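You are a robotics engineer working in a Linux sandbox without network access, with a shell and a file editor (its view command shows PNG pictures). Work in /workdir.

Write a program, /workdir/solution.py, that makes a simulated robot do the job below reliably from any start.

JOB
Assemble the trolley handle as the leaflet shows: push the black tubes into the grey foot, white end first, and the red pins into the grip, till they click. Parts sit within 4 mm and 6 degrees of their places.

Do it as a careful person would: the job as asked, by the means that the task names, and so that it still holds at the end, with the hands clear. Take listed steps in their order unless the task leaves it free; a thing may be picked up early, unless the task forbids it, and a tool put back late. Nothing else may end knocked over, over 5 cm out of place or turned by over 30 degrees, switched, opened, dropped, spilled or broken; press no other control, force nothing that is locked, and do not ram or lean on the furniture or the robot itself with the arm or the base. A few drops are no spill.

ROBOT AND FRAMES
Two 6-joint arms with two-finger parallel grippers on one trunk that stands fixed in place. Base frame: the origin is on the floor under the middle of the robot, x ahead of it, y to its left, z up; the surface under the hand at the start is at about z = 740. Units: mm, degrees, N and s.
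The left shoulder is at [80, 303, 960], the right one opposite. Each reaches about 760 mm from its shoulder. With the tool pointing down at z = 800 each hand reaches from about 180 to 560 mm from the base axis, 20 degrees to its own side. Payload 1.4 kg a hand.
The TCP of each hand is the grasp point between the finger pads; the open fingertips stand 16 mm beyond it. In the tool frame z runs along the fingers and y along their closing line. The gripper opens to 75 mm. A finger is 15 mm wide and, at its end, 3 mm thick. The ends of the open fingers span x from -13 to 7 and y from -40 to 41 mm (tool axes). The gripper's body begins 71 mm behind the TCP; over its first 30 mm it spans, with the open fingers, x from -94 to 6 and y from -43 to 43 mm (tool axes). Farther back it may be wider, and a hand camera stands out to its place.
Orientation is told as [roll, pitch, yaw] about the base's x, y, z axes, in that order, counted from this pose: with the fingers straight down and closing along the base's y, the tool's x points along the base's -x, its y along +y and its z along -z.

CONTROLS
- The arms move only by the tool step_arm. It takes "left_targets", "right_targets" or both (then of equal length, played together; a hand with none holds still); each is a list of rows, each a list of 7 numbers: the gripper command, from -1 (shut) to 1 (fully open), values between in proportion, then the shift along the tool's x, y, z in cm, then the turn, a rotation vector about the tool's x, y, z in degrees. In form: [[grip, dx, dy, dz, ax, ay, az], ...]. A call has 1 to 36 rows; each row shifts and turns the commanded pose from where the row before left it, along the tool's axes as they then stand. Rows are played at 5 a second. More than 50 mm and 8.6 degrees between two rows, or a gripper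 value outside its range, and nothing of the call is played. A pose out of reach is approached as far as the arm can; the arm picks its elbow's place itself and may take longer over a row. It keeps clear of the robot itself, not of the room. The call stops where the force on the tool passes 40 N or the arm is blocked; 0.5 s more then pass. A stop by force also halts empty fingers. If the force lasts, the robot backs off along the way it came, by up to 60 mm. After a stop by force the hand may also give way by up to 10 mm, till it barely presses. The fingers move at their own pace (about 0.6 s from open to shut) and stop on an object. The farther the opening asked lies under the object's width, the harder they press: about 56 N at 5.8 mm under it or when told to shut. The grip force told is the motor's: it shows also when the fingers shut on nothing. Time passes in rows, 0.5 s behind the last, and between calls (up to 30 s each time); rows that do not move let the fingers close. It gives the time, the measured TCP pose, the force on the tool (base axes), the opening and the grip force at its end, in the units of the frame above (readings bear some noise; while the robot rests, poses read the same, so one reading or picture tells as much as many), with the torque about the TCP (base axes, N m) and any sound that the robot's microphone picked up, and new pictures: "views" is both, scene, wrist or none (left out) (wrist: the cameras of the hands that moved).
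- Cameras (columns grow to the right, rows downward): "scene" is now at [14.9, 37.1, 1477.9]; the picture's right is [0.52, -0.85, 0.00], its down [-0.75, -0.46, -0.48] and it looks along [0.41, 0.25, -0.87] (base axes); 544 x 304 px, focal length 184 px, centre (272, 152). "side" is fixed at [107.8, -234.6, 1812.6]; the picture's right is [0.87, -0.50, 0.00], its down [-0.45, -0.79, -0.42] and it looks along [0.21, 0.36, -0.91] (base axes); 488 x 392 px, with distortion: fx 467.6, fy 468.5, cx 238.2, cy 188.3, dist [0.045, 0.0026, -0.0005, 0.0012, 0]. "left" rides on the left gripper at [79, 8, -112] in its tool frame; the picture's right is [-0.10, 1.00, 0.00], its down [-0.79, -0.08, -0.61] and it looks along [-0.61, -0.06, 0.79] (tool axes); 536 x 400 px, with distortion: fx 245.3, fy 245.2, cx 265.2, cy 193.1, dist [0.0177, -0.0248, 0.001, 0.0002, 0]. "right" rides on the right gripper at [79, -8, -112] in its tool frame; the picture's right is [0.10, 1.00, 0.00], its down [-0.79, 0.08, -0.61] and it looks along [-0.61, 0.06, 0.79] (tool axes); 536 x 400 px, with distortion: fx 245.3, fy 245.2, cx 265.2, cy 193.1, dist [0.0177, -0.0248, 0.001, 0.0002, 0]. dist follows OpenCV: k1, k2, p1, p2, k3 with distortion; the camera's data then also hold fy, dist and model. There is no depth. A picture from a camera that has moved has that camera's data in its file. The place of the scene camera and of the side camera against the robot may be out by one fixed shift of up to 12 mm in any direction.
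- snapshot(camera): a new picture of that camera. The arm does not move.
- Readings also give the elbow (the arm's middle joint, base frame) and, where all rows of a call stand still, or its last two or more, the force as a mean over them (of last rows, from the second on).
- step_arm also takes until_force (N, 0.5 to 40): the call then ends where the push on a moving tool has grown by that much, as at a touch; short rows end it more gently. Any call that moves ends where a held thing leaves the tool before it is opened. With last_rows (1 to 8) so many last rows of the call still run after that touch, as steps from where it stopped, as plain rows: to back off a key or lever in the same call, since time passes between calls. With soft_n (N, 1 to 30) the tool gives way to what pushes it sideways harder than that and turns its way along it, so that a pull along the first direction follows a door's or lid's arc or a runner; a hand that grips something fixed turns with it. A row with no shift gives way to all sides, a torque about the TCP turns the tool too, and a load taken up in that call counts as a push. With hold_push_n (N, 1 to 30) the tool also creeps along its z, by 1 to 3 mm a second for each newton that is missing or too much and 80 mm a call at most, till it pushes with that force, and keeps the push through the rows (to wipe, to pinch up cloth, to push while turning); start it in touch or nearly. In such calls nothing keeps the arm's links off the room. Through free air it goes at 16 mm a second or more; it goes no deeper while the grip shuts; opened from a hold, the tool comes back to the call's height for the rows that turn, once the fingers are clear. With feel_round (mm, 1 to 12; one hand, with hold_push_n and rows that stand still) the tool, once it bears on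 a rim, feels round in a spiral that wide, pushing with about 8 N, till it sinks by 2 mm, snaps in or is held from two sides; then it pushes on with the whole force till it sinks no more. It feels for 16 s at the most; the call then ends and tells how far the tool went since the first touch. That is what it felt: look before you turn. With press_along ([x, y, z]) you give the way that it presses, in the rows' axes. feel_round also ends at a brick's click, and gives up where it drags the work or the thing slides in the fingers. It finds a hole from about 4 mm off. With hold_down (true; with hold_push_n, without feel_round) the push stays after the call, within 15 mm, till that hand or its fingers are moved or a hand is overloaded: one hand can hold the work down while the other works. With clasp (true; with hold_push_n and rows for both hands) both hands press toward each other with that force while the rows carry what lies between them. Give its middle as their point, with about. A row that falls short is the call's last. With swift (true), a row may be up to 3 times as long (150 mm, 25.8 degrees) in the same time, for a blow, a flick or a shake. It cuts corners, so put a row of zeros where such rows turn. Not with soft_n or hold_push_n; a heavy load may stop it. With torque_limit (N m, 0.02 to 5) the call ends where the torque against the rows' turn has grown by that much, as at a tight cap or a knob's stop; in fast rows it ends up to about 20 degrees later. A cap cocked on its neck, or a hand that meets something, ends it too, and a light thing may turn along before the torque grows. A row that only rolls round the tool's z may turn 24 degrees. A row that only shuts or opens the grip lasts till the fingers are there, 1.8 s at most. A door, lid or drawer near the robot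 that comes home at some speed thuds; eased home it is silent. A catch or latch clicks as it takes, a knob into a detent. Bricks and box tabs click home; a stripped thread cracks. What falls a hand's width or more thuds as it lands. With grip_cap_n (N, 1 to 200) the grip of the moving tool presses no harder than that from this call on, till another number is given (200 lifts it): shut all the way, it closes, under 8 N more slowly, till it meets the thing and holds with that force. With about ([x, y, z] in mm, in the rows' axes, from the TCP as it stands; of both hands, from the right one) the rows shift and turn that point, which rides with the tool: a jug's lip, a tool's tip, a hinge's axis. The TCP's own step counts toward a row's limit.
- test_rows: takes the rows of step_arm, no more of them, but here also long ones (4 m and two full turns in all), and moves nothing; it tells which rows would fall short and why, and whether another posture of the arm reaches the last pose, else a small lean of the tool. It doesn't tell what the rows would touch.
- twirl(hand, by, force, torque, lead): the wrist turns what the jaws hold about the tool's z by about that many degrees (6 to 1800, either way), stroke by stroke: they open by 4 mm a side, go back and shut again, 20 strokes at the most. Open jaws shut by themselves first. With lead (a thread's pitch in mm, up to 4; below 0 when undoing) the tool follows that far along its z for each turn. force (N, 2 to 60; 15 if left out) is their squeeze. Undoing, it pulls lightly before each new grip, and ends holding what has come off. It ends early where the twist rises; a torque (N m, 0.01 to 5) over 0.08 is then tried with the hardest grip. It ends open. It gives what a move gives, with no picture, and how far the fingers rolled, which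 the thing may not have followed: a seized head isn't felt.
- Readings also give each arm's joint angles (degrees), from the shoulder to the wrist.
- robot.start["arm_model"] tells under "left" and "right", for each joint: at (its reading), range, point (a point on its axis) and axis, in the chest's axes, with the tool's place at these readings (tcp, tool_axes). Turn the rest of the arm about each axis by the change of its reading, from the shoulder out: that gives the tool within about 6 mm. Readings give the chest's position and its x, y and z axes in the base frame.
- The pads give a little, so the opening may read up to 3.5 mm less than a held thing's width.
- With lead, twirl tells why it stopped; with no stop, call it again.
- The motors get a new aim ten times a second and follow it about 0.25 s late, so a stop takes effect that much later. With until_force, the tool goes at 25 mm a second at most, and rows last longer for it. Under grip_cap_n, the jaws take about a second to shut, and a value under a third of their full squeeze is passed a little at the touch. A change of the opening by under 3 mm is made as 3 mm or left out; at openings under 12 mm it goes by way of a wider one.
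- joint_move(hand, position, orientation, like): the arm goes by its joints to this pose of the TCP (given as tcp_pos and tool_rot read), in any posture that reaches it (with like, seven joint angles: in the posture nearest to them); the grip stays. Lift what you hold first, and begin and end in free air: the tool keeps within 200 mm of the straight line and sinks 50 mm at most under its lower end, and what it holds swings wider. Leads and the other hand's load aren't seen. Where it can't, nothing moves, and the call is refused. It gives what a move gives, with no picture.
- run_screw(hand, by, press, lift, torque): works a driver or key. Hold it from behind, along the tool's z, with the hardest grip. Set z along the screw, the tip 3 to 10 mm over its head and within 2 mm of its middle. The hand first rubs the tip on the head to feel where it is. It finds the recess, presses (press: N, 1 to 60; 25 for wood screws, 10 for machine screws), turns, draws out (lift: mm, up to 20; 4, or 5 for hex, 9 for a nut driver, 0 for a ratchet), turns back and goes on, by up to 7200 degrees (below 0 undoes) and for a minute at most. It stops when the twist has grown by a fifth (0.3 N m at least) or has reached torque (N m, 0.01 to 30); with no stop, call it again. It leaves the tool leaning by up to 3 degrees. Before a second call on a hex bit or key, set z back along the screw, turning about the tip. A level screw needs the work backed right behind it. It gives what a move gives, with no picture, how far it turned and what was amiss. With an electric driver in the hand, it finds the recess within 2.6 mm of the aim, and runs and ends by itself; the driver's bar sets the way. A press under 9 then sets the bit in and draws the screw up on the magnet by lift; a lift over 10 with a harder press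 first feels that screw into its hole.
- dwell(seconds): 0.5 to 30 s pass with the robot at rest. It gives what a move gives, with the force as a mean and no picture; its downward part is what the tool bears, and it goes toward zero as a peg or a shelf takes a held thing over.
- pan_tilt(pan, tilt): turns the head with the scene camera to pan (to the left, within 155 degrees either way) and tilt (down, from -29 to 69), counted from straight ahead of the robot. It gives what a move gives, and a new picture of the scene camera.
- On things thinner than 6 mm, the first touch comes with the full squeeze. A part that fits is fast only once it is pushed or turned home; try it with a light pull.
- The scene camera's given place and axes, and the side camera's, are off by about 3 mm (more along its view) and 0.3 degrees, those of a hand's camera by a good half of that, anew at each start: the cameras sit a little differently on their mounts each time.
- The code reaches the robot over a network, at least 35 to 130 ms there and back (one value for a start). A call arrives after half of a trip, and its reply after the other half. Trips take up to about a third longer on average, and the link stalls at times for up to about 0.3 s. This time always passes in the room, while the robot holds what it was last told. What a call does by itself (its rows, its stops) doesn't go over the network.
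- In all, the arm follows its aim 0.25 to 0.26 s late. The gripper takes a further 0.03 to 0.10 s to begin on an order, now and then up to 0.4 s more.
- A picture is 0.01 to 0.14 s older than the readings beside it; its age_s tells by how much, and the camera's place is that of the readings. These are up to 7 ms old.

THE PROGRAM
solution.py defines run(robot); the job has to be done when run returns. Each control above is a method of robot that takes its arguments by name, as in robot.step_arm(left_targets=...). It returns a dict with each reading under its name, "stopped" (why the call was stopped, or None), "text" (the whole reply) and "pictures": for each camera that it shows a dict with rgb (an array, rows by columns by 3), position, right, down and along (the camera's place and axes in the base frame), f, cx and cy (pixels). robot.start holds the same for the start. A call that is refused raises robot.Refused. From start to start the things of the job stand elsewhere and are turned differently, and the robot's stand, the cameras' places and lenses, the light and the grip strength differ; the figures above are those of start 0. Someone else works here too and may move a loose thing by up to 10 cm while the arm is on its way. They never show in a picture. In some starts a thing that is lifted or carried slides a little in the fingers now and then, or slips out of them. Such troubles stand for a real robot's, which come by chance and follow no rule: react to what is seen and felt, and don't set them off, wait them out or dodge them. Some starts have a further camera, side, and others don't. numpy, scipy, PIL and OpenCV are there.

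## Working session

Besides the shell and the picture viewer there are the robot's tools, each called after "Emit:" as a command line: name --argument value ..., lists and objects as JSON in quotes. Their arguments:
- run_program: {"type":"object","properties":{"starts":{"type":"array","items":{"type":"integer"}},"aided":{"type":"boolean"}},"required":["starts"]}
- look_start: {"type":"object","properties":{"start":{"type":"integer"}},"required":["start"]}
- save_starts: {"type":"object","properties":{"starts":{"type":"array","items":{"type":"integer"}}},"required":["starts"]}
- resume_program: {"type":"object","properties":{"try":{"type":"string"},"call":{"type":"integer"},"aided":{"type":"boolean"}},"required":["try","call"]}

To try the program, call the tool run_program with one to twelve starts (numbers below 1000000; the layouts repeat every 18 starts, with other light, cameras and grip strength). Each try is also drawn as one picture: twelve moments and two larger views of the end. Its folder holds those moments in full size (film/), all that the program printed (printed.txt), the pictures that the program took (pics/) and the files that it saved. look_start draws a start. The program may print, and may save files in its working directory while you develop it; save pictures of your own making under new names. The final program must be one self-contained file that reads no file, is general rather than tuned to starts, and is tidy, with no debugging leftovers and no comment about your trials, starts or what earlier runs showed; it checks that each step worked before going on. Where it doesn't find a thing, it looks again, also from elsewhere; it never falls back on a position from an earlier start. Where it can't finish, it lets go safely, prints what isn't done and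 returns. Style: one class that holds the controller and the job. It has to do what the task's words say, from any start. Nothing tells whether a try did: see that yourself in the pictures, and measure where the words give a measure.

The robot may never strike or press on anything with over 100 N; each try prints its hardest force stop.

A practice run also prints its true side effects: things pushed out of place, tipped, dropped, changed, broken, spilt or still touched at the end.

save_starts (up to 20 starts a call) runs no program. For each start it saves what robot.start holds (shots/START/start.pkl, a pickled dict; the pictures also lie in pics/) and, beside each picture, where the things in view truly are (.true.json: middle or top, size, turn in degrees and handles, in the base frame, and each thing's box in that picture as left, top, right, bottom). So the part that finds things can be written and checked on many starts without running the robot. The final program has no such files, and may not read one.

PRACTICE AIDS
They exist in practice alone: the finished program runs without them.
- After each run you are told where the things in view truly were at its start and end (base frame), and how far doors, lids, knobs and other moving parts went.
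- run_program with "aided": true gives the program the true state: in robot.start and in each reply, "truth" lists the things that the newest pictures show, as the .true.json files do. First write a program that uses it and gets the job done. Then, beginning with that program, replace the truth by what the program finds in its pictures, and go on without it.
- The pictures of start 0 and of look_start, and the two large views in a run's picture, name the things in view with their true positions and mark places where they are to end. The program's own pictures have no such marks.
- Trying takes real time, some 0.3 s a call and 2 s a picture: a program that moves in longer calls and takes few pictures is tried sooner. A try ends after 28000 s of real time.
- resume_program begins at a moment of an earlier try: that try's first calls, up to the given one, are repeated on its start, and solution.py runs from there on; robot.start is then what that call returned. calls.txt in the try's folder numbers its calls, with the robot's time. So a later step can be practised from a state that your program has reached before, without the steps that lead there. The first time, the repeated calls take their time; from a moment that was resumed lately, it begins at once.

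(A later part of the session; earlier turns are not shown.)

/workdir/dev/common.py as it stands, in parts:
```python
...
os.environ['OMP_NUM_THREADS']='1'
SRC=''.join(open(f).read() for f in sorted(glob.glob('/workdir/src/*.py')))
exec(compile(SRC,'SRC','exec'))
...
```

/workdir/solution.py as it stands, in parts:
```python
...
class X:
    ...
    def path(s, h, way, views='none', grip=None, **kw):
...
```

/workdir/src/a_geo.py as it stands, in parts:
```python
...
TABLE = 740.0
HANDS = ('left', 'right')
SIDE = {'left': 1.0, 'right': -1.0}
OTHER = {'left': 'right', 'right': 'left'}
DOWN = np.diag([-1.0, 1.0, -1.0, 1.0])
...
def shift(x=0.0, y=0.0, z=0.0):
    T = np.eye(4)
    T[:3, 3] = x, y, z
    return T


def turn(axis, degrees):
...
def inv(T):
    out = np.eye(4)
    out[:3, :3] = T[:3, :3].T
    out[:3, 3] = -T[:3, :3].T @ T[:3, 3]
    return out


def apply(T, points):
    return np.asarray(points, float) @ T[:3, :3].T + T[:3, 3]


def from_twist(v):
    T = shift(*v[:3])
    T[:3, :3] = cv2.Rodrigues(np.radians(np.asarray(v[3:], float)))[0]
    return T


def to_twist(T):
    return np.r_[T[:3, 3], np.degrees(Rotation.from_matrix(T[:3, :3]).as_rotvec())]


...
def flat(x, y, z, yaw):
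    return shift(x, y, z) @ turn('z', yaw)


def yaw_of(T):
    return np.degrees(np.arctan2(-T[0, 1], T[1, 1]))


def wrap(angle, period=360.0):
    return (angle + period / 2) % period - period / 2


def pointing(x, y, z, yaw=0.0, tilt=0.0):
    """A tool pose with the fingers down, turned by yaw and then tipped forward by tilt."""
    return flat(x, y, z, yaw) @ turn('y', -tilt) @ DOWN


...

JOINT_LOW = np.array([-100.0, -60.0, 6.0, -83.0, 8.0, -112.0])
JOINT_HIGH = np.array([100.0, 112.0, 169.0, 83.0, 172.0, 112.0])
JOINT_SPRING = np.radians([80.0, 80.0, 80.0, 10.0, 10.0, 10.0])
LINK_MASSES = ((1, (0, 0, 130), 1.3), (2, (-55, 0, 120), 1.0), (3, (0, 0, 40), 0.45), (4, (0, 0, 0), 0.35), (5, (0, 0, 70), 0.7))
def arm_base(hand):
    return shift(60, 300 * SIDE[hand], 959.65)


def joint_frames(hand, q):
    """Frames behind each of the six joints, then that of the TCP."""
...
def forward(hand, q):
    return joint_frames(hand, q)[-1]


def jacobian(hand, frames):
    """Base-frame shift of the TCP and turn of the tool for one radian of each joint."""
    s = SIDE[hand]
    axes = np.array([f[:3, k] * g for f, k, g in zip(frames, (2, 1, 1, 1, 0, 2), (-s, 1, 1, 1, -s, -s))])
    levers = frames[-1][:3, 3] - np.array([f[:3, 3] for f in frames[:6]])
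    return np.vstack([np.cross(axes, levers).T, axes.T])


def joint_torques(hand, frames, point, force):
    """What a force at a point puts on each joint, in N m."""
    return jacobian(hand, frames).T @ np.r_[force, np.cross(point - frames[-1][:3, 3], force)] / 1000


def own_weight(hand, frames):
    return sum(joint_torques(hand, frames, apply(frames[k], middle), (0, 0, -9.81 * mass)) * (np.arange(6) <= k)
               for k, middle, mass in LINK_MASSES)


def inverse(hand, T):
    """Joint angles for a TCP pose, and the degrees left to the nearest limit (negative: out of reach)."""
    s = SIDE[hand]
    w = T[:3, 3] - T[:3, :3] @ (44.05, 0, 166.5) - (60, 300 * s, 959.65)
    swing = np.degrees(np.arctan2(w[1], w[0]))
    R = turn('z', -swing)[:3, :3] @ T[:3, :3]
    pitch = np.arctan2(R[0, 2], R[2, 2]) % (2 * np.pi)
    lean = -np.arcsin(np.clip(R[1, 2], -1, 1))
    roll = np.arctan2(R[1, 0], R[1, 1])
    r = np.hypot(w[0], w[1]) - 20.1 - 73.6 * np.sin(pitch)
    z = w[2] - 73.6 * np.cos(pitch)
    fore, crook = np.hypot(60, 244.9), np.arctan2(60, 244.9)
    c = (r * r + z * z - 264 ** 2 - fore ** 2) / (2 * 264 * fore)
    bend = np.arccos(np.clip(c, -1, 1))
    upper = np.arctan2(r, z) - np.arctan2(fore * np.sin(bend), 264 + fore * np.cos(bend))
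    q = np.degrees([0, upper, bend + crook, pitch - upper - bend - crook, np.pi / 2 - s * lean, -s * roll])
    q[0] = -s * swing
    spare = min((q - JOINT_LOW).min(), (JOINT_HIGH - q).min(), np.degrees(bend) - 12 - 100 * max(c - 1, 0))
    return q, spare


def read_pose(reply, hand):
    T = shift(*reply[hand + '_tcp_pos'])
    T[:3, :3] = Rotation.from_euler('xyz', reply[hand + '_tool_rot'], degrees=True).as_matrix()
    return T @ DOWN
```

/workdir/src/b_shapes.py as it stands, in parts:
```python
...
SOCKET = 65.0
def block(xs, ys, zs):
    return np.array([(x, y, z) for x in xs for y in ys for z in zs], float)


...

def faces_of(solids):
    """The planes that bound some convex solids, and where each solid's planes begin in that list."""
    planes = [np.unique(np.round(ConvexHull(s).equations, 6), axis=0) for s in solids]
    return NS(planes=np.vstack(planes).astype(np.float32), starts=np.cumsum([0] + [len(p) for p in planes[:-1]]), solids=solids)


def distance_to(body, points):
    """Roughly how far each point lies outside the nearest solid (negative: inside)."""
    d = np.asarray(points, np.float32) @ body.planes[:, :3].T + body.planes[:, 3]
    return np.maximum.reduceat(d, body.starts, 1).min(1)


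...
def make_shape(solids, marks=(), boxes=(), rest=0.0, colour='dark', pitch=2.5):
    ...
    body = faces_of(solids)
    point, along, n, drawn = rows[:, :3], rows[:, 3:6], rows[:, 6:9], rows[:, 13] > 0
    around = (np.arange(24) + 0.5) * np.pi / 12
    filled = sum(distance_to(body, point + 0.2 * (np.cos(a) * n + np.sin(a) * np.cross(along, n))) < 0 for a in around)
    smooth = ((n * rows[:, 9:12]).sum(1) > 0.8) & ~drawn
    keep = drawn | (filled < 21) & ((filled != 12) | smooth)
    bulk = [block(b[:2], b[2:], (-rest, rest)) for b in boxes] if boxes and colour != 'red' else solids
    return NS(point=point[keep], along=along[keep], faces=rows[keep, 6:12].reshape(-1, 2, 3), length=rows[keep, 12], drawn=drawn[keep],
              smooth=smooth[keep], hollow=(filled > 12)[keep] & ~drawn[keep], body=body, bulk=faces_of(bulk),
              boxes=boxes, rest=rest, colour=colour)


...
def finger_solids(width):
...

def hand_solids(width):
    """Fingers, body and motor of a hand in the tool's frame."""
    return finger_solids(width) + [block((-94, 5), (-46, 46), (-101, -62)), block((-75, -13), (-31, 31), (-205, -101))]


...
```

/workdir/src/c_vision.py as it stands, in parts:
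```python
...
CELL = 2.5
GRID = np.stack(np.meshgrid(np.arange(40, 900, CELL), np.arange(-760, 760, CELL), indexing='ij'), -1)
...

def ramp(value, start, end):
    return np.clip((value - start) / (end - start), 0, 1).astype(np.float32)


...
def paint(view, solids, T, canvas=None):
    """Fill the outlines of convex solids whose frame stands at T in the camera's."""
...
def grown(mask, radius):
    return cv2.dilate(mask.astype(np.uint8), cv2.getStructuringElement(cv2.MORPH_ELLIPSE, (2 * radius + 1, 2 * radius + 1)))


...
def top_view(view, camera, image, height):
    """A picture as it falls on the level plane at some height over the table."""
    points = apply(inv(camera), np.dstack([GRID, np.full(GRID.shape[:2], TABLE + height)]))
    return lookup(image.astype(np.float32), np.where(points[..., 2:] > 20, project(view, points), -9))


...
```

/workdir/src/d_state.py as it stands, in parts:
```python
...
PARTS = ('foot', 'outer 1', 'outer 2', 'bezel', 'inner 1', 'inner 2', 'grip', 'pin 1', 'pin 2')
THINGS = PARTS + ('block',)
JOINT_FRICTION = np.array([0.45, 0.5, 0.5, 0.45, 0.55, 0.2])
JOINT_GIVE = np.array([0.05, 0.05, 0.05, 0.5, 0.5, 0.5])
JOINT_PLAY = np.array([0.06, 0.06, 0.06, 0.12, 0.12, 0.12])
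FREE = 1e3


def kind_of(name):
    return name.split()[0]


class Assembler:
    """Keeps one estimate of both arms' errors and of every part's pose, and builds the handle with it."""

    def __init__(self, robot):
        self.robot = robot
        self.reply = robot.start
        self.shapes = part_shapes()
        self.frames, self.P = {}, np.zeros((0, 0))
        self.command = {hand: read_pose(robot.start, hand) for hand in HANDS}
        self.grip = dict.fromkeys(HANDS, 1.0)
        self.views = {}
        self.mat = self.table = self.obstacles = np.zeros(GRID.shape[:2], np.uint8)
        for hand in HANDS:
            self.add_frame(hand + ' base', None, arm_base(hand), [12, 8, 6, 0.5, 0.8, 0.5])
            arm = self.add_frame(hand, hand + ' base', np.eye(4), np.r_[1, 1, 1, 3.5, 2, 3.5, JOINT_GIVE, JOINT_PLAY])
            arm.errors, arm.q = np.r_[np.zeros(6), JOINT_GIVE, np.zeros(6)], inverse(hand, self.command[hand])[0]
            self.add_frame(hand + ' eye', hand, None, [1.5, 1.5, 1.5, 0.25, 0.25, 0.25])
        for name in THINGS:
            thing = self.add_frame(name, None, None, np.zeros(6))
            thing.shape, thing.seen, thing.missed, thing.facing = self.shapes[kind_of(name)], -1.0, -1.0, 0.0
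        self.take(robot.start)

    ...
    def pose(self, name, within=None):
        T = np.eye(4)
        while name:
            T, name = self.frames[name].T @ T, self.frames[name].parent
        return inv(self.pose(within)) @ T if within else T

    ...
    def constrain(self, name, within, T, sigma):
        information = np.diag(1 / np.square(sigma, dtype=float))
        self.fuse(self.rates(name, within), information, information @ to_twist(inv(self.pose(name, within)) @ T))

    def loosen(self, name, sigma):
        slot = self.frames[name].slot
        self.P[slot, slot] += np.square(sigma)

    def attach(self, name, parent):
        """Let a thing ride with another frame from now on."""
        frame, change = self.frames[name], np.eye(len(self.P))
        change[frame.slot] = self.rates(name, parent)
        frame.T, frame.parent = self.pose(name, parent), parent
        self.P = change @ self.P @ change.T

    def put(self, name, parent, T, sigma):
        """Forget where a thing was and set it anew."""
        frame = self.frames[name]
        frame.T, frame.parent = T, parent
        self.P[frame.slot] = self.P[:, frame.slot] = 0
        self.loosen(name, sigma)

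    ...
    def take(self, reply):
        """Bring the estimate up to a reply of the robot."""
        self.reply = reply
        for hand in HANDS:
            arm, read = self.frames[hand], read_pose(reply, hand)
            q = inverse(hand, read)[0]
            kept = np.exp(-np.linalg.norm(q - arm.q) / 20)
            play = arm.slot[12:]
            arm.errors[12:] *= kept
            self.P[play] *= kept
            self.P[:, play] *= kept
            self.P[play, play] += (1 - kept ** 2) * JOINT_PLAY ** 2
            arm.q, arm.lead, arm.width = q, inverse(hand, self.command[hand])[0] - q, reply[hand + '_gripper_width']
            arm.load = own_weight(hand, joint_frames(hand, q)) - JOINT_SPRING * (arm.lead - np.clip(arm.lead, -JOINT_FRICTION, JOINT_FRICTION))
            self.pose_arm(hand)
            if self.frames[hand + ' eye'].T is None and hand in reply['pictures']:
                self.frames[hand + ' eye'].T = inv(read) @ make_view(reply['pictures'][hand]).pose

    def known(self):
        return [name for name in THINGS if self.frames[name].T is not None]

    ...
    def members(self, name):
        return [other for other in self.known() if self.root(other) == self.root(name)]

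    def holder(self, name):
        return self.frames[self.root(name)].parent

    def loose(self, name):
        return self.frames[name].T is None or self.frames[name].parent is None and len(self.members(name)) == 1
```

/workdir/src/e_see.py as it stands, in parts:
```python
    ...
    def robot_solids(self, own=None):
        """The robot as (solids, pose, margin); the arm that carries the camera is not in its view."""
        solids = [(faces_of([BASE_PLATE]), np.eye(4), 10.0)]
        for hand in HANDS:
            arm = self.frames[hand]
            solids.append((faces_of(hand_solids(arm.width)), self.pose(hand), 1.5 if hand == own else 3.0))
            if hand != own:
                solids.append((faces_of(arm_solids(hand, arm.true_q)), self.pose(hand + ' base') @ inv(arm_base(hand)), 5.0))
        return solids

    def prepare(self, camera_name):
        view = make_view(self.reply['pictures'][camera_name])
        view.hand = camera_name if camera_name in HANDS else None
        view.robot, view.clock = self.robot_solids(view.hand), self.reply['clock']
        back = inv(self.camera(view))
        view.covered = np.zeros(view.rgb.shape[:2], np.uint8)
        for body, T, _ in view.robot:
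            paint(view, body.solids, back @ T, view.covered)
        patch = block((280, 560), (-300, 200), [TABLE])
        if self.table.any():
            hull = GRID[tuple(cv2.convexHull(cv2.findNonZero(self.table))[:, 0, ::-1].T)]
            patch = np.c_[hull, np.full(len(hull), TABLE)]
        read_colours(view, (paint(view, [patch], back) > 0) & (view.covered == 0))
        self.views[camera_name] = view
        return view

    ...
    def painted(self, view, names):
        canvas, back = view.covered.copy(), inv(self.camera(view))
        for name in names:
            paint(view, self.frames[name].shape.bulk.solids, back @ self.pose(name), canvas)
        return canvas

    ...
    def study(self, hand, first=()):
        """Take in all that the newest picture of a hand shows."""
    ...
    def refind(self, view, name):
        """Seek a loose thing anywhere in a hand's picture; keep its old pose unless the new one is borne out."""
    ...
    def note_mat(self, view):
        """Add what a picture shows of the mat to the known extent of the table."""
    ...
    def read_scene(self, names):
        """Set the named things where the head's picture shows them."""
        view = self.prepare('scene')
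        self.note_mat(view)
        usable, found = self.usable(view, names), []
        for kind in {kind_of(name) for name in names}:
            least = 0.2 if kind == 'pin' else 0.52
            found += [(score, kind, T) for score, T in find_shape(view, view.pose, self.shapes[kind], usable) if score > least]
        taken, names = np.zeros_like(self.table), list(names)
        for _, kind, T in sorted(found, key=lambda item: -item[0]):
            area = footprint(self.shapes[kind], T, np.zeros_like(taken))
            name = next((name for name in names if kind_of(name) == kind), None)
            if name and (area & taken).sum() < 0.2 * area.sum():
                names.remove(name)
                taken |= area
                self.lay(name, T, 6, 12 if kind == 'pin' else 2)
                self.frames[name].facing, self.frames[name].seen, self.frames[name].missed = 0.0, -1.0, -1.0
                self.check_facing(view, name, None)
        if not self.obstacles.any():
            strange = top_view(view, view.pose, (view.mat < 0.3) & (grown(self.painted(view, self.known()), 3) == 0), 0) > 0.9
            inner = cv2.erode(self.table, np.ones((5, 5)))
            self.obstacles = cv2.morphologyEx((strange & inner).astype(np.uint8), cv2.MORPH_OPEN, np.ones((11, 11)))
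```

```bash
cd /workdir && python3 - <<'EOF'
import re
def sub(f,a,b,n=1):
    s=open(f).read(); assert s.count(a)>=1,(f,a); open(f,'w').write(s.replace(a,b) if n==0 else s.replace(a,b,n))
A='src/a_geo.py'
sub(A,"JOINT_LOW = np.array([-100.0, -60.0, 6.0,","JOINT_LOW = np.array([-100.0, -60.0, 22.0,")
sub(A,'''"""Joint angles for a TCP pose, and the degrees left to the nearest limit (negative: out of reach)."""''','''"""Joint angles for a TCP pose; where it is too far off, the elbow comes out straight."""''')
sub(A,'''    spare = min((q - JOINT_LOW).min(), (JOINT_HIGH - q).min(), np.degrees(bend) - 12 - 100 * max(c - 1, 0))
    return q, spare
''','''    return q


def spare_of(q):
    """The degrees left to the nearest joint limit (negative: out of reach)."""
    return min((q - JOINT_LOW).min(), (JOINT_HIGH - q).min())
''')
sub(A,'''def joint_torques(hand, frames, point, force):
    """What a force at a point puts on each joint, in N m."""
    return jacobian(hand, frames).T @ np.r_[force, np.cross(point - frames[-1][:3, 3], force)] / 1000


def own_weight(hand, frames):
    return sum(joint_torques(hand, frames, apply(frames[k], middle), (0, 0, -9.81 * mass)) * (np.arange(6) <= k)
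               for k, middle, mass in LINK_MASSES)
''','''def wrench(T, point, force):
    """A force at a point, as force and torque about the origin of T."""
    return np.r_[force, np.cross(point - T[:3, 3], force)]


def own_weight(hand, frames):
    """What the arm's weight puts on each joint, in N m."""
    J = jacobian(hand, frames)
    return sum(wrench(frames[-1], apply(frames[k], middle), (0, 0, -9.81 * mass)) @ J * (np.arange(6) <= k)
               for k, middle, mass in LINK_MASSES) / 1000
''')
sub(A,'''def read_pose(reply, hand):''','''def glide(hand, A, B, pace=28.0):
    """Tool poses from A to B that start and end gently, at about `pace` mm a row, with the wrist turning the way it can."""
    ends = []
    for T in (A, B):
        angles = Rotation.from_matrix((T @ DOWN)[:3, :3]).as_euler('ZYX', degrees=True)
        swing = -SIDE[hand] * inverse(hand, T)[0]
        ends.append(np.r_[T[:3, 3], swing + wrap(angles[0] - swing), angles[1:]])
    change = ends[1] - ends[0]
    count = int(max(np.linalg.norm(change[:3]), 5.6 * np.linalg.norm(change[3:])) / pace) + 2
    shares = (1 - np.cos(np.pi * np.arange(1, count + 1) / count)) / 2
    return [flat(*v[:4]) @ turn('y', v[4]) @ turn('x', v[5]) @ DOWN for v in ends[0] + shares[:, None] * change]


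def read_pose(reply, hand):''')
B='src/b_shapes.py'
sub(B,'''def faces_of(solids):
    """The planes that bound some convex solids, and where each solid's planes begin in that list."""
    planes = [np.unique(np.round(ConvexHull(s).equations, 6), axis=0) for s in solids]
''','''def prism(outline, height):
    return np.vstack([np.c_[outline, np.full(len(outline), z)] for z in (TABLE, TABLE + height)])


def skin(solids, pitch):
    """Points spread over the faces of convex solids."""
    points = []
    for solid in solids:
        for a, b, c in solid[ConvexHull(solid).simplices]:
            n = int(np.linalg.norm([b - a, c - a, c - b], axis=1).max() / pitch) + 1
            points += [a + (b - a) * i / n + (c - a) * j / n for i in range(n + 1) for j in range(n + 1 - i)]
    points = np.array(points)
    return np.vstack([points[np.unique(np.round(points / pitch), axis=0, return_index=True)[1]], *solids])


def faces_of(solids, margins=0.0):
    """The planes that bound some convex solids, and where each solid's planes begin in that list."""
    planes = [np.unique(np.round(ConvexHull(s).equations, 6), axis=0) - (0, 0, 0, margin)
              for s, margin in zip(solids, np.broadcast_to(margins, len(solids)))]
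''')
sub(B,"body=body, bulk=faces_of(bulk),\n","body=body, bulk=faces_of(bulk),\n              skin=skin(bulk, 10), ")
sub(B,"              skin=skin(bulk, 10),               boxes","              skin=skin(bulk, 10), boxes")
s=open(B).read(); i=s.index('def hand_solids'); 
s=s[:i]+'''PALM = [block((-94, 5), (-46, 46), (-101, -62)), block((-75, -13), (-31, 31), (-205, -101))]
UPPER_ARM = [(1, block((-32, 32), (-42, 42), (-35, 295))), (2, block((-98, 40), (-48, 48), (-40, 70)))]
LOWER_ARM = [(2, block((-95, -25), (-38, 38), (0, 280))), (3, block((-36, 36), (-42, 42), (-36, 108))),
             (6, block((62, 96), (-22, 22), (-140, -100))), (6, block((-15, 80), (-16, 16), (-150, -122)))]
BASE_PLATE = block((-300, 152), (-375, 375), (895, 922))


def arm_solids(hand, q):
    """Upper arm, forearm, wrist and hand camera in the base frame."""
    frames = joint_frames(hand, q)
    return [apply(frames[k], solid) for k, solid in UPPER_ARM + LOWER_ARM]
'''
open(B,'w').write(s)
D='src/d_state.py'
sub(D,"JOINT_FRICTION = np.array([0.45, 0.5, 0.5, 0.45, 0.55, 0.2])\nJOINT_GIVE = np.array([0.05, 0.05, 0.05, 0.5, 0.5, 0.5])",
"JOINT_FRICTION = np.array([0.2, 0.58, 0.2, 0.15, 0.32, 0.25])\nJOINT_SAG = np.array([0.0, -0.35, 0.6, 0.0, 0.0, 0.0])\nJOINT_GIVE = np.array([0.05, 0.06, 0.06, 0.6, 0.5, 0.5])")
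sub(D,'''        self.mat = self.table = self.obstacles = np.zeros(GRID.shape[:2], np.uint8)
''','''        self.mat = self.table = np.zeros(GRID.shape[:2], np.uint8)
        self.fixtures, self.site, self.clicks = None, None, 0
        self.finger_skin = skin(finger_solids(0.1), 6)
        self.arm_skin = [(k, skin([solid], 22)) for k, solid in LOWER_ARM + [(6, solid) for solid in PALM]]
''')
sub(D,"arm_base(hand), [12, 8, 6, 0.5, 0.8, 0.5])","arm_base(hand) @ from_twist([7, 0, -1, 0, -0.9, 0]), [11, 7, 4, 0.3, 0.4, 0.3])")
sub(D,"np.r_[1, 1, 1, 3.5, 2, 3.5, JOINT_GIVE, JOINT_PLAY])","np.r_[0.5, 0.5, 0.5, 3, 2, 3, 0.5 * JOINT_GIVE, JOINT_PLAY])")
sub(D,"np.r_[np.zeros(6), JOINT_GIVE, np.zeros(6)], inverse(hand, self.command[hand])[0]\n","np.r_[JOINT_SAG, JOINT_GIVE, np.zeros(6)], inverse(hand, self.command[hand])\n            arm.aim, arm.heading, arm.bias = arm.q, np.zeros(6), np.zeros(6)\n")
sub(D,"q = inverse(hand, read)[0]","q = inverse(hand, read)")
sub(D,"inverse(hand, self.command[hand])[0] - q","inverse(hand, self.command[hand]) - q")
sub(D,"(arm.lead - np.clip(arm.lead, -JOINT_FRICTION, JOINT_FRICTION))","(arm.lead - np.clip(arm.lead, -JOINT_FRICTION - 0.2, JOINT_FRICTION + 0.2))")
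E='src/e_see.py'
sub(E,"faces_of(hand_solids(arm.width))","faces_of(finger_solids(arm.width) + PALM)")
sub(E,"        solids = [(faces_of([BASE_PLATE]), np.eye(4), 10.0)]\n","        solids = [(faces_of([BASE_PLATE] + [solid for solid in self.fixtures or [] if own and np.ptp(solid[:, 2]) > 200]), np.eye(4), 10.0)]\n")
sub(E,'''"""The robot as (solids, pose, margin); the arm that carries the camera is not in its view."""''','''"""The robot and tall fixtures as (solids, pose, margin); the arm that carries the camera is not in its view."""''')
s=open(E).read(); i=s.index('        if not self.obstacles.any():')
s=s[:i]+'''        if self.fixtures is None:
            self.note_fixtures(view)

    def note_fixtures(self, view):
        """Whatever else stands on the table, as upright prisms round what it hides of the mat."""
        strange = top_view(view, view.pose, (view.mat < 0.3) & (grown(self.painted(view, self.known()), 3) == 0), 0) > 0.9
        strange = cv2.morphologyEx(strange & cv2.erode(self.table, np.ones((5, 5))), cv2.MORPH_OPEN, np.ones((13, 13)))
        self.fixtures = [prism(outline_of(blob), 270 if cv2.contourArea(blob) * CELL ** 2 > 25000 else 70)
                         for blob in cv2.findContours(strange, cv2.RETR_EXTERNAL, cv2.CHAIN_APPROX_SIMPLE)[0]]
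'''
s=s.replace('''        patch = block((280, 560), (-300, 200), [TABLE])
        if self.table.any():
            hull = GRID[tuple(cv2.convexHull(cv2.findNonZero(self.table))[:, 0, ::-1].T)]
            patch = np.c_[hull, np.full(len(hull), TABLE)]
''','''        patch = prism(outline_of(cv2.findNonZero(self.table)), 0) if self.table.any() else block((280, 560), (-300, 200), [TABLE])
''').replace('''        hull = GRID[tuple(cv2.convexHull(cv2.findNonZero(self.table))[:, 0, ::-1].T)]
        off_table = paint(view, [np.c_[hull, np.full(len(hull), TABLE)]], back) == 0
''','''        off_table = paint(view, [prism(outline_of(cv2.findNonZero(self.table)), 0)], back) == 0
''')
open(E,'w').write(s)
sub('src/c_vision.py','''def ramp(value''','''def outline_of(cells):
    """The convex outline, in mm, of grid cells as OpenCV lists them."""
    return GRID[tuple(cv2.approxPolyDP(cv2.convexHull(cells), 0.8, True)[:, 0, ::-1].T)]


def ramp(value''')
sub(D,'''def kind_of(name):''','''class Trouble(Exception):
    """A step did not come out as planned."""


def kind_of(name):''')
EOF
cat > src/f_move.py <<'EOF'

    # ---- moving

    def true_joints(self, hand, T):
        return inverse(hand, arm_base(hand) @ inv(self.pose(hand + ' base')) @ T)

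    def joints_for(self, hand, T, push):
        """The joint readings that put a hand truly at T, and how far beyond them the soft joints must be told to go for a push."""
        arm, q = self.frames[hand], self.true_joints(hand, T)
        frames = joint_frames(hand, q)
        offset, give, play = arm.errors.reshape(3, 6)
        torque = push @ jacobian(hand, frames) / 1000
        error = offset + give * (own_weight(hand, frames) - torque) + play * np.exp(-np.linalg.norm(q - arm.true_q) / 20)
        return q - error, torque / JOINT_SPRING

    def send(self, paths):
        """Play paths of commanded joint angles, one for each hand that moves."""
        rows = {hand: [] for hand in paths}
        for i in range(max(map(len, paths.values()))):
            ends = {hand: (inverse(hand, self.command[hand]), path[min(i, len(path) - 1)]) for hand, path in paths.items()}
            steps = np.array([to_twist(inv(self.command[hand]) @ forward(hand, goal)) for hand, (_, goal) in ends.items()])
            count = int((np.linalg.norm(steps.reshape(-1, 2, 3), axis=2) / (46, 8)).max()) + 1
            for hand, (start, goal) in ends.items():
                for share in np.arange(1, count + 1) / count:
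                    T = forward(hand, start + share * (goal - start))
                    step = to_twist(inv(self.command[hand]) @ T)
                    rows[hand].append([self.grip[hand], *(step[:3] / 10).tolist(), *step[3:].tolist()])
                    self.command[hand] = T
        total = len(next(iter(rows.values())))
        for batch in np.array_split(np.arange(total), (total + 35) // 36):
            self.step({hand: [rows[hand][i] for i in batch] for hand in paths}, batch[-1] == total - 1)

    def step(self, rows, last=True):
        reply = self.robot.step_arm(**{hand + '_targets': rows[hand] for hand in rows})
        self.clicks += 'click' in reply['text']
        why = reply['stopped'] or ('out of reach' in reply['text'] and 'out of reach')
        if why:
            for hand in rows:
                arm = self.frames[hand]
                self.command[hand] = read_pose(reply, hand)
                arm.aim, arm.heading, arm.bias = inverse(hand, self.command[hand]), np.zeros(6), np.zeros(6)
        if why or last:
            self.take(reply)
        if why:
            raise Trouble(why)

    def follow(self, ways, pushes=None):
        """Lead hands through true poses, ahead of the joints' friction; pushes lists the wrench to exert at each pose."""
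        paths = {}
        for hand, poses in ways.items():
            arm, paths[hand] = self.frames[hand], []
            before = arm.q
            for T, push in zip(poses, (pushes or {}).get(hand, np.zeros((len(poses), 6)))):
                goal, lead = self.joints_for(hand, T, push)
                arm.heading = np.clip(arm.heading + (goal - before) / 0.15, -1, 1)
                arm.bias = arm.bias * np.exp(-np.linalg.norm(goal - before) / 80)
                arm.aim = before = goal
                paths[hand].append(np.clip(goal + lead + arm.bias + arm.heading * JOINT_FRICTION, JOINT_LOW - 1, JOINT_HIGH + 1))
        self.send(paths)

    def settle(self, hand, T, point=(0, 0, 10), tolerance=1.3):
        """Correct in free air till a point that rides with the tool is where it would be with the tool at T."""
        arm = self.frames[hand]
        for _ in range(4):
            if np.linalg.norm(apply(self.pose(hand), point) - apply(T, point)) < tolerance:
                break
            short = arm.aim - arm.q
            arm.bias = arm.bias + short * np.where(short * arm.heading > 0, 0.7, 0.3)
            self.follow({hand: [T, T]})

    def move(self, hand, T, pace=10.0):
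        self.follow({hand: glide(hand, self.pose(hand), T, pace) + [T]})

    def set_jaws(self, hand, width):
        self.grip[hand] = float(np.clip(width / 37.5 - 1, -1, 1))
        self.step({hand: [[self.grip[hand]] + [0.0] * 6] * 2})

    def look(self, hand, first=()):
        self.take(self.robot.snapshot(camera=hand))
        return self.study(hand, first)

    # ---- keeping clear

    def load_of(self, hand):
        return [name for name in self.known() if self.holder(name) == hand]

    def surroundings(self, hand=None, but=()):
        """All that an arm has to keep clear of; without a hand, the other arm is taken to be out of the way."""
        things = [apply(self.pose(name), solid) for name in self.known() if name not in but for solid in self.frames[name].shape.bulk.solids]
        rest = [BASE_PLATE] + (self.fixtures or [])
        if hand:
            other = self.frames[OTHER[hand]]
            rest += [apply(self.pose(OTHER[hand]), solid) for solid in finger_solids(other.width) + PALM]
            rest += [apply(self.pose(OTHER[hand] + ' base') @ inv(arm_base(OTHER[hand])), solid) for solid in arm_solids(OTHER[hand], other.true_q)]
        return faces_of(things + rest, [0] * len(things) + [6] * len(rest))

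    def spare(self, hand, T):
        q = self.true_joints(hand, T)
        return min(spare_of(q - self.frames[hand].errors[:6] - JOINT_GIVE * (0, 8, 5, 0, 0, 0)), q[2] - JOINT_LOW[2])

    def fingers(self, T, width):
        return apply(T, self.finger_skin + np.sign(self.finger_skin) * (0, width / 2, 0))

    def room(self, hand, T, width, world, cargo=np.zeros((0, 3))):
        """The least clearance of a hand at T and of the points that it carries; negative where it would touch or cannot get."""
        if self.spare(hand, T) < 0:
            return -99.0
        frames = joint_frames(hand, self.true_joints(hand, T))
        base = T @ inv(frames[-1])
        body = np.vstack([apply(base @ frames[k], points) for k, points in self.arm_skin])
        near = np.vstack([self.fingers(T, width), apply(T, cargo)])
        return min(distance_to(world, near).min(), distance_to(world, body).min() - 3, body[:, 2].min() - TABLE - 4)

    def travel(self, hand, T):
        """Go to a pose in free air, over whatever lies between."""
        load, start = self.load_of(hand), self.pose(hand)
        cargo = np.vstack([np.zeros((0, 3))] + [apply(self.pose(name, hand), self.frames[name].shape.skin) for name in load])
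        world, width = self.surroundings(hand, load), self.frames[hand].width
        least = min(12, *(self.room(hand, end, width, world, cargo) for end in (start, T))) - 1
        middle = pointing(340, 290 * SIDE[hand], 0, 0, 10)
        for via, lift in [([], 0), ([], 30), ([], 70), ([middle], 30), ([], 140), ([middle], 140)]:
            top = max(start[2, 3], T[2, 3]) + lift
            stops = [start] + [shift(0, 0, top - P[2, 3]) @ P for P in [start] + via + [T]] + [T]
            legs = [glide(hand, A, B) for A, B in zip(stops, stops[1:]) if np.abs(A - B).max() > 1e-3]
            poses = [P for leg in legs for P in leg[:-1]]
            if all(self.spare(hand, P) > -1 for P in poses[2:]) and all(self.room(hand, P, width, world, cargo) > min(least, 11) for P in poses[1:]):
                for batch in [sum(legs, [])] if len(poses) < 30 else legs:
                    self.follow({hand: batch + [batch[-1]]})
                return
        raise Trouble('no free way for the %s hand' % hand)

    def park(self, hand):
        rest = pointing(260, 480 * SIDE[hand], 980)
        if np.linalg.norm(self.pose(hand)[:3, 3] - rest[:3, 3]) > 50:
            self.travel(hand, rest)
EOF
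cat > src/g_plan.py <<'EOF'

    # ---- finding things

    def overview(self, names):
        """Look over the whole table with the head, the free hands out of the way."""
        for hand in HANDS:
            if not self.load_of(hand):
                self.park(hand)
        self.take(self.robot.pan_tilt(pan=0, tilt=58))
        self.read_scene(names)

    def peek(self, hand, point, yaw=0.0, distance=230.0, first=()):
        """Bring a hand's camera over a point and study the picture."""
        world, sight = self.surroundings(hand), self.pose(hand + ' eye', hand)[:3, 3] + distance * np.array([-0.36, 0, 0.93])
        for swing, tilt in sorted(((a, b) for a in range(-135, 136, 15) for b in (0, -20, 20, 40, 55)), key=lambda v: abs(v[0] - yaw) + 2 * abs(v[1])):
            T = pointing(*point, swing, tilt) @ shift(*-sight)
            if T[2, 3] > TABLE + 75 and self.spare(hand, T) > 8 and self.room(hand, T, self.frames[hand].width, world) > 20:
                self.travel(hand, T)
                view = self.look(hand, first)
                if any(self.frames[name].seen == view.clock for name in self.known()):
                    self.note_mat(view)
                return view
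        return None

    def nearer_hand(self, point):
        free = [hand for hand in HANDS if not self.load_of(hand)]
        hand = max(free, key=lambda hand: SIDE[hand] * (point[1] - 100))
        if OTHER[hand] in free:
            self.park(OTHER[hand])
        if self.frames[hand].width > 5:
            self.set_jaws(hand, 0)
        return hand

    def doubtful(self, names=THINGS):
        return [name for name in names if self.frames[name].seen <= self.frames[name].missed and self.loose(name)]

    def survey(self):
        """Find all things, and learn both arms' errors from several views of them."""
        self.overview(THINGS)
        for number, name in enumerate(sorted(self.known(), key=lambda name: (self.pose(name)[1, 3] < 100, THINGS.index(name)))):
            point = self.pose(name)[:3, 3]
            hand = self.nearer_hand(point)
            self.peek(hand, point, (0, 50, -50, -85)[number % 4] * SIDE[hand], 300 if kind_of(name) != 'pin' and number % 4 == 0 else 230)
        self.search(self.doubtful())

    def search(self, names):
        """Seek lost things: where they were, from the head, and then all over the table."""
        spots = [self.pose(name)[:3, 3] for name in names if self.frames[name].T is not None]
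        spots += [None] + [np.array([x, y, TABLE]) for x in (230, 410, 590) for y in (450, 270, 90, -90, -270, -450)]
        while spots and self.doubtful(names):
            spot = spots.pop(0)
            if spot is None:
                lost = self.doubtful(names)
                for name in lost:
                    self.put(name, None, None, np.zeros(6))
                self.overview(lost)
                spots = [self.pose(name)[:3, 3] for name in lost if self.frames[name].T is not None] + spots
                continue
            view = self.peek(self.nearer_hand(spot), spot, distance=280)
            for name in self.doubtful(names) if view else []:
                if self.refind(view, name):
                    body = self.frames[name].shape.bulk
                    self.fixtures = [solid for solid in self.fixtures if distance_to(body, apply(inv(self.pose(name)), [solid.mean(0)]))[0] > 35]
        lost = [name for name in self.doubtful(names) if name in PARTS]
        if lost:
            raise Trouble('cannot find ' + ', '.join(lost))

    # ---- taking and laying down

    def holds(self, name, places=None, tilts=(0, 15, -15, 30, -30, 40), sides=(0, 180)):
        """Ways to hold a part: the TCP in its frame, the width between the pads, and a cost."""
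        shape, found = self.frames[name].shape, []
        for x, y, yaw, width in places or PLACES[kind_of(name)]:
            for tilt in tilts:
                height = shape.rest / 3 - shape.rest + 15.5 * np.cos(np.radians(tilt)) + 5.5 * abs(np.sin(np.radians(tilt)))
                for side in sides:
                    G = pointing(x, y, height, yaw + side, tilt)
                    if distance_to(shape.bulk, self.fingers(G, width + 2)).min() > 0:
                        found.append(NS(G=G, width=width, across=int(yaw == 0), cost=np.hypot(x, y) / 25 + abs(tilt) / 10 + (tilt < 0)))
        return found

    def rate(self, hand, hold, T, world):
        """What speaks against holding a part that lies at T in this way, and how far the jaws may open there."""
        T = T @ hold.G
        spare = min(self.spare(hand, T), self.spare(hand, shift(0, 0, HOVER) @ T))
        if spare > 2:
            for gap in (11, 7, 4):
                room = min(self.room(hand, shift(0, 0, up) @ T, hold.width + 2 * gap, world) for up in (0, HOVER / 2, HOVER))
                if room > (6 if gap > 4 else 1.5):
                    return (11 - gap) + max(8 - room, 0) + max(15 - spare, 0) / 2, hold.width + 2 * gap
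        return np.inf, 0

    def best_hold(self, hand, holds, T, world):
        best = None
        for hold in sorted(holds, key=lambda hold: hold.cost):
            if best and hold.cost >= best.total:
                break
            cost, opening = self.rate(hand, hold, T, world)
            if hold.cost + cost < (best.total if best else np.inf):
                best = NS(**{**vars(hold), 'total': hold.cost + cost, 'opening': opening})
        return best

    def grasp(self, hand, name, holds):
        """Close a hand on a part in the best of some ways, looking before each step."""
        thing, root = self.frames[name], self.root(name)
        for _ in range(4):
            before = self.pose(name)
            hold = self.best_hold(hand, holds, before, self.surroundings(hand, [name]))
            if hold is None:
                raise Trouble('no way to take the %s' % name)
            self.grip[hand] = 1.0
            self.travel(hand, shift(0, 0, HOVER) @ before @ hold.G)
            if self.look(hand, self.members(name)).clock > thing.seen:
                raise Trouble('the %s is not where it was' % name)
            if np.abs(to_twist(inv(before) @ self.pose(name))).max() < 10 and self.rate(hand, hold, self.pose(name), self.surroundings(hand, [name]))[1]:
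                break
        self.grip[hand] = hold.opening / 37.5 - 1
        T = shift(0, 0, 2 * thing.shape.rest + 4) @ self.pose(name) @ hold.G
        self.move(hand, T)
        self.settle(hand, T, tolerance=2)
        before = self.pose(name)
        if self.look(hand, self.members(name)).clock > thing.seen or np.abs(to_twist(inv(before) @ self.pose(name))).max() > 8:
            raise Trouble('the %s has moved' % name)
        T = self.pose(name) @ hold.G
        self.move(hand, T, 6)
        self.settle(hand, T, tolerance=1.6)
        self.set_jaws(hand, 0)
        if not -4.5 < self.frames[hand].width - hold.width < 2.5:
            raise Trouble('the jaws did not close on the %s' % name)
        self.frames[hand].hold = hold
        self.attach(root, hand)
        sigma = np.full(6, FREE)
        sigma[[hold.across, 4 - hold.across, 5]] = 0.3, 0.5, 0.3
        self.loosen(root, np.where(sigma < FREE, [2, 2, 0, 1, 1, 1.5], [0.5, 0.5, 0.5, 0.3, 0.3, 0.3]))
        self.constrain(name, hand, inv(hold.G), sigma)

    def lift(self, hand, name):
        self.move(hand, shift(0, 0, HOVER - 10) @ self.pose(hand), 12)
        self.check_hold(hand, name)

    def check_hold(self, hand, name):
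        """See that a carried part is still between the fingers, and where."""
        if self.frames[hand].width < self.frames[hand].hold.width - 4.5:
            raise Trouble('the %s slipped out' % name)
        self.loosen(name, [0.3, 0.3, 0.3, 0.2, 0.2, 0.2])
        self.look(hand, [name])

    def tool_for(self, hand, name, T):
        """Where the tool has to be for the part that it holds to be at T."""
        return T @ inv(self.pose(name, hand))

    def release(self, hand, gap=7.0):
        """Open a hand a little, leave what it held to the table, and go up."""
        self.set_jaws(hand, self.frames[hand].width + 2 * gap)
        for name in self.load_of(hand):
            if self.root(name) == name:
                self.attach(name, None)
                self.loosen(name, [1, 1, 3, 1.5, 1.5, 0.6])
                T = self.pose(name)
                self.constrain(name, None, flat(T[0, 3], T[1, 3], TABLE + self.frames[name].shape.rest, yaw_of(T)), [FREE, FREE, 0.15, 0.1, 0.2, FREE])
        self.move(hand, shift(0, 0, HOVER) @ self.pose(hand))

    def shift_part(self, hand, name, hold, T):
        """Carry a part to a place on the table."""
        if not self.load_of(OTHER[hand]):
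            self.park(OTHER[hand])
        self.grasp(hand, name, [hold])
        self.lift(hand, name)
        self.travel(hand, self.tool_for(hand, name, shift(0, 0, HOVER - 10) @ T))
        self.check_hold(hand, name)
        self.move(hand, self.tool_for(hand, name, shift(0, 0, 6) @ T))
        self.settle(hand, self.tool_for(hand, name, shift(0, 0, 6) @ T), tolerance=2)
        self.move(hand, self.tool_for(hand, name, shift(0, 0, -2) @ T), 3)
        self.release(hand, min(7, (hold.opening - hold.width) / 2))
        self.look(hand, [name])
EOF
python3 - <<'EOF'
f='/workdir/src/d_state.py'; s=open(f).read()
s=s.replace("FREE = 1e3\n","""FREE = 1e3
HOVER = 60.0

# Where a part can be gripped: x, y, the jaws' turn in the part's frame, and the width between the pads.
PLACES = dict(foot=[(x, 2.85, 0, 34.3) for x in (0, -15, 15, -30, 30)],
              bezel=[(x, -2.25, 0, 25.5) for x in (0, -15, 15, -30, 30)],
              grip=[(x, -24.1, 0, 29.8) for x in (0, -15, 15, -30, 30)] + [(x, 10, 90, 30.8) for x in (-SOCKET, SOCKET)],
              outer=[(0, y, 90, 26) for y in range(-90, 91, 30)],
              inner=[(0, y, 90, 21) for y in range(-120, 121, 30)])
""")
open(f,'w').write(s)
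EOF
cat > dev/harness.py <<'EOF'


# ================= practice harness (not part of the final program)
import pickle, time, traceback, os, sys
np.set_printoptions(precision=1, suppress=True, linewidth=220)
KIND = {'handle foot': 'foot', 'guide bezel': 'bezel', 'hand grip': 'grip', 'outer tube': 'outer', 'inner tube': 'inner', 'lock pin': 'pin', 'pin block': 'block'}
class Spy:
    Refused = Exception
    def __init__(s, robot, n=0):
        s.robot, s.n, s.start, s.log = robot, n, robot.start, []
        s.Refused = getattr(robot, 'Refused', Exception)
        s.keep('start', {}, robot.start)
    def keep(s, name, kw, r):
        s.log.append((s.n, name, kw, {**r, 'pictures': {k: {a: b for a, b in p.items() if a != 'rgb'} for k, p in r.get('pictures', {}).items()}}))
    def __getattr__(s, name):
        def call(**kw):
            r = getattr(s.robot, name)(**kw); s.n += 1; s.keep(name, kw, r); return r
        return call
LOG = []
def note(*a):
    LOG.append(' '.join(str(x) for x in a))
def state_of(a):
    st = {k: v for k, v in vars(a).items() if k not in ('robot', 'views', 'shapes', 'frames', 'reply', 'finger_skin', 'arm_skin')}
    st['frames'] = {k: {x: y for x, y in vars(f).items() if x != 'shape'} for k, f in a.frames.items()}
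    return st
def restore(a, st):
    st = pickle.loads(pickle.dumps(st))
    for k, f in st.pop('frames').items(): vars(a.frames[k]).update(f)
    vars(a).update(st)
def checkpoint(a, tag):
    pickle.dump((a.robot.n, state_of(a)), open(f'ck_{tag}.pkl', 'wb')); note('CK', tag, 'call', a.robot.n, 't', a.reply['clock'])
def truth_of(a, name):
    T = a.pose(name); c = [t for t in a.reply.get('truth', []) if KIND.get(t['name']) == kind_of(name)]
    return min(c, key=lambda t: np.linalg.norm(np.array(t['centre']) - T[:3, 3])) if c else None
def tell(a, *names):
    out = ''
    for n in names:
        t = truth_of(a, n); T = a.pose(n)
        out += f" | {n} est {T[:3, 3]} y{yaw_of(T):.1f}" + (f" true {t['centre']} y{t['yaw']} t{t.get('tilt')} z{t['foot_top_z']}" if t else '')
    return out
def traced(cls, names):
    for n in names:
        def wrapit(f, n):
            def g(self, *args, **kw):
                note(f'[{self.robot.n} {self.reply["clock"]:.0f}s]', n, *[x for x in args if isinstance(x, (str, int, float))])
                return f(self, *args, **kw)
            return g
        if hasattr(cls, n): setattr(cls, n, wrapit(getattr(cls, n), n))
def drive(robot, body, ck=None):
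    n, st = pickle.load(open(ck, 'rb')) if ck else (0, None)
    spy = Spy(robot, n); t0 = time.process_time()
    if ck:
        first = dict(robot.start, pictures={})
        a = Assembler(NS(start=first)); a.robot = spy; restore(a, st); a.take(first)
    else:
        a = Assembler(spy)
    try:
        body(a)
    except Exception:
        note(traceback.format_exc()); print(traceback.format_exc()[-700:])
    note('cpu', round(time.process_time() - t0))
    checkpoint(a, 'end')
    pickle.dump(spy.log, open('log.pkl', 'wb')); open('notes.txt', 'w').write('\n'.join(LOG) + '\n')
EOF
cat > mk.sh <<'EOF'
#!/bin/sh
cd /workdir && cat src/*.py dev/harness.py ${1:-tmp/main.py} > solution.py && python3 -m py_compile solution.py && rm -rf __pycache__
EOF
chmod +x mk.sh
cat > tmp/main.py <<'EOF'
traced(Assembler, ['survey', 'search', 'peek', 'grasp', 'lift', 'release', 'shift_part', 'overview'])
_settle = Assembler.settle
def settle(s, hand, T, point=(0, 0, 10), tolerance=1.3):
    n = s.robot.n; e0 = apply(s.pose(hand), point) - apply(T, point); _settle(s, hand, T, point, tolerance)
    note('   settle', e0, '->', apply(s.pose(hand), point) - apply(T, point), s.robot.n - n)
Assembler.settle = settle
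def body(a):
    a.survey(); checkpoint(a, 'survey')
    note([(n, round(a.frames[n].facing, 1)) for n in PARTS[:4]], len(a.fixtures))
    for hand, name, T in [('left', 'foot', flat(440, 330, 753, 0)), ('left', 'outer 1', None), ('right', 'inner 1', None), ('right', 'grip', None)]:
        if T is None: T = a.pose(name)
        w = a.surroundings(None, [name]); holds = [h for h in a.holds(name) if a.rate(hand, h, T, w)[1]]
        hold = a.best_hold(hand, holds, a.pose(name), w)
        note(name, 'hold', hold.G[:3, 3], hold.opening, hold.total)
        a.shift_part(hand, name, hold, T); note(tell(a, name))
def run(robot): drive(robot, body)
EOF
./mk.sh
```

```text
(no output)
```

Emit:
run_program --starts '[0]' --aided true

```text
start 0: the program ran to its end; ended at 0 s after 0 calls; force stops 0; side effects: none; picture: runs/012_start0/film.png
truly, at the start (base frame, mm): handle foot middle [447.0, 342.0, 753.0], turned -30.0 degrees; guide bezel middle [420.0, 470.0, 753.0], turned -15.0 degrees; inner tube middle [224.0, -28.0, 747.0], turned 4.0 degrees; inner tube middle [300.0, -51.0, 747.0], turned -4.0 degrees; hand grip middle [427.0, 50.0, 753.0], turned 79.0 degrees; outer tube middle [232.0, 252.0, 749.0], turned -1.0 degrees; outer tube middle [289.0, 264.0, 749.0], turned 4.0 degrees; lock pin middle [417.0, -194.0, 748.0], turned -60.0 degrees; lock pin middle [506.0, -32.0, 748.0], turned -4.0 degrees; pin block middle [278.0, -315.0, 750.0], turned -90.0 degrees
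truly, at the end (base frame, mm): handle foot middle [447.0, 342.0, 753.0], turned -30.0 degrees; guide bezel middle [420.0, 470.0, 753.0], turned -15.0 degrees; inner tube middle [224.0, -28.0, 747.0], turned 4.0 degrees; inner tube middle [300.0, -51.0, 747.0], turned -4.0 degrees; hand grip middle [427.0, 50.0, 753.0], turned 79.0 degrees; outer tube middle [232.0, 252.0, 749.0], turned -1.0 degrees; outer tube middle [289.0, 264.0, 749.0], turned 4.0 degrees; lock pin middle [417.0, -194.0, 748.0], turned -60.0 degrees; lock pin middle [506.0, -32.0, 748.0], turned -4.0 degrees; pin block middle [278.0, -315.0, 750.0], turned -90.0 degrees
334, in drive
    body(a)
    ~~~~^^^
  File "solution.py", line 1347, in body
    a.survey(); checkpoint(a, 'survey')
    ~~~~~~~~^^
  File "solution.py", line 1322, in g
    return f(self, *args, **kw)
  File "solution.py", line 1140, in survey
    self.overview(THINGS)
    ~~~~~~~~~~~~~^^^^^^^^
  File "solution.py", line 1322, in g
    return f(self, *args, **kw)
  File "solution.py", line 1109, in overview
    self.park(hand)
    ~~~~~~~~~^^^^^^
  File "solution.py", line 1101, in park
    self.travel(hand, rest)
    ~~~~~~~~~~~^^^^^^^^^^^^
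  File "solution.py", line 1096, in travel
    raise Trouble('no free way for the %s hand' % hand)
<run_path>.Trouble: no free way for the left hand
```

```bash
cd /workdir && cat > tmp/t.py <<'EOF'
exec(open('/workdir/dev/common.py').read())
st=pickle.load(open('shots/0/start.pkl','rb'))
a=Assembler(NS(start=st))
h='left'; A=a.pose(h); T=pointing(260,480,980)
w=a.surroundings(h)
print(A, a.true_joints(h,A), a.spare(h,A), a.room(h,A,75,w), a.spare(h,T), a.room(h,T,75,w))
for P in glide(h,A,T): print(P[:3,3], a.true_joints(h,P), a.spare(h,P), a.room(h,P,75,w))
print(JOINT_LOW,JOINT_HIGH,[(j['range']) for j in st['arm_model']['left']['joints']] if 'joints' in st['arm_model']['left'] else st['arm_model']['left'])
EOF
python3 tmp/t.py
```

```text
[[  -1.     0.    -0.   319.3]
 [   0.     1.     0.   349.8]
 [   0.     0.    -1.  1025.2]
 [   0.     0.     0.     1. ]] [-9.2  8.7 85.9 87.2 90.5 -9.6] -4.228196759604373 -99.0 7.1227577508220605 96.0
[ 316.4  356.3 1023. ] [-10.5   8.2  87.   86.6  90.5 -10.9] -3.594408406562323 -99.0
[ 308.2  374.3 1016.7] [-14.2   6.9  89.8  84.9  90.5 -14.5] -1.8772501376601411 -99.0
[ 296.3  400.4 1007.6] [-19.7   5.7  93.2  82.5  90.6 -20. ] 0.48683187032756337 131.93109
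[283.1 429.4 997.6] [-26.    5.2  96.   80.   90.6 -26.2] 2.994708960555755 118.85092
[271.2 455.5 988.5] [-31.7   5.4  97.7  77.8  90.6 -31.7] 5.16715724838194 107.06604
[262.9 473.6 982.2] [-35.5   6.   98.4  76.4  90.6 -35.5] 6.617570856551637 98.910645
[260. 480. 980.] [-36.9   6.2  98.6  75.9  90.5 -36.9] 7.1227577508220605 96.0
[-100.  -60.   22.  -83.    8. -112.] [100. 112. 169.  83. 172. 112.] {'at': [-9.18, 8.7, 0.0, 85.04, 87.21, 90.51, -9.57], 'range': [[-148.0, 173.0], [-88.0, 118.0], [0.0, 0.0], [2.0, 175.0], [-88.0, 88.0], [2.0, 178.0], [-118.0, 118.0]], 'point': [[60.0, 300.0, -40.9], [79.7, 303.2, 0.0], [79.7, 303.2, 0.0], [119.2, 309.5, 261.0], [364.4, 349.2, 304.8], [402.1, 355.3, 230.2], [362.5, 349.2, 195.6]], 'axis': [[0.0, 0.0, -1.0], [-0.1596, 0.9872, 0.0], [0.0, 0.0, 0.0], [-0.1596, 0.9872, 0.0], [-0.1596, 0.9872, 0.0], [0.987, 0.1596, -0.0167], [0.0179, -0.0062, 0.9998]], 'slides': [False, False, False, False, False, False, False], 'tcp': [316.2, 350.3, 65.4], 'tool_axes': [[-0.9998, 0.0067, 0.0179], [0.0068, 1.0, 0.0061], [-0.0179, 0.0062, -0.9998]]}
```

```bash
cd /workdir && cat > dev/sub.py <<'EOF'
def sub(f,a,b,n=1):
    f=f if '/' in f else [g for g in __import__('glob').glob('/workdir/src/*.py') if g.split('/')[-1].startswith(f)][0]
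    s=open(f).read(); assert s.count(a)>=1,(f,a); assert n==0 or s.count(a)==n,(f,a,s.count(a)); open(f,'w').write(s.replace(a,b))
EOF
python3 - <<'EOF'
exec(open('/workdir/dev/sub.py').read())
sub('f_','''negative where it would touch or cannot get."""
        if self.spare(hand, T) < 0:
            return -99.0
''','''negative where it would touch."""
''')
sub('f_',"        least = min(12, *(self.room(hand, end, width, world, cargo) for end in (start, T))) - 1\n",
"        room = min(12, *(self.room(hand, end, width, world, cargo) for end in (start, T))) - 1\n        spare = min(0, *(self.spare(hand, end) for end in (start, T))) - 1\n")
sub('f_',"            if all(self.spare(hand, P) > -1 for P in poses[2:]) and all(self.room(hand, P, width, world, cargo) > min(least, 11) for P in poses[1:]):",
"            if all(self.spare(hand, P) > spare and self.room(hand, P, width, world, cargo) > room for P in poses):")
sub('f_',"pointing(260, 480 * SIDE[hand], 980)","pointing(270, 510 * SIDE[hand], 950, 30 * SIDE[hand], 10)")
sub('f_',"JOINT_LOW - 1, JOINT_HIGH + 1","JOINT_LOW - 3, JOINT_HIGH + 3")
EOF
./mk.sh
```

```text
(no output)
```

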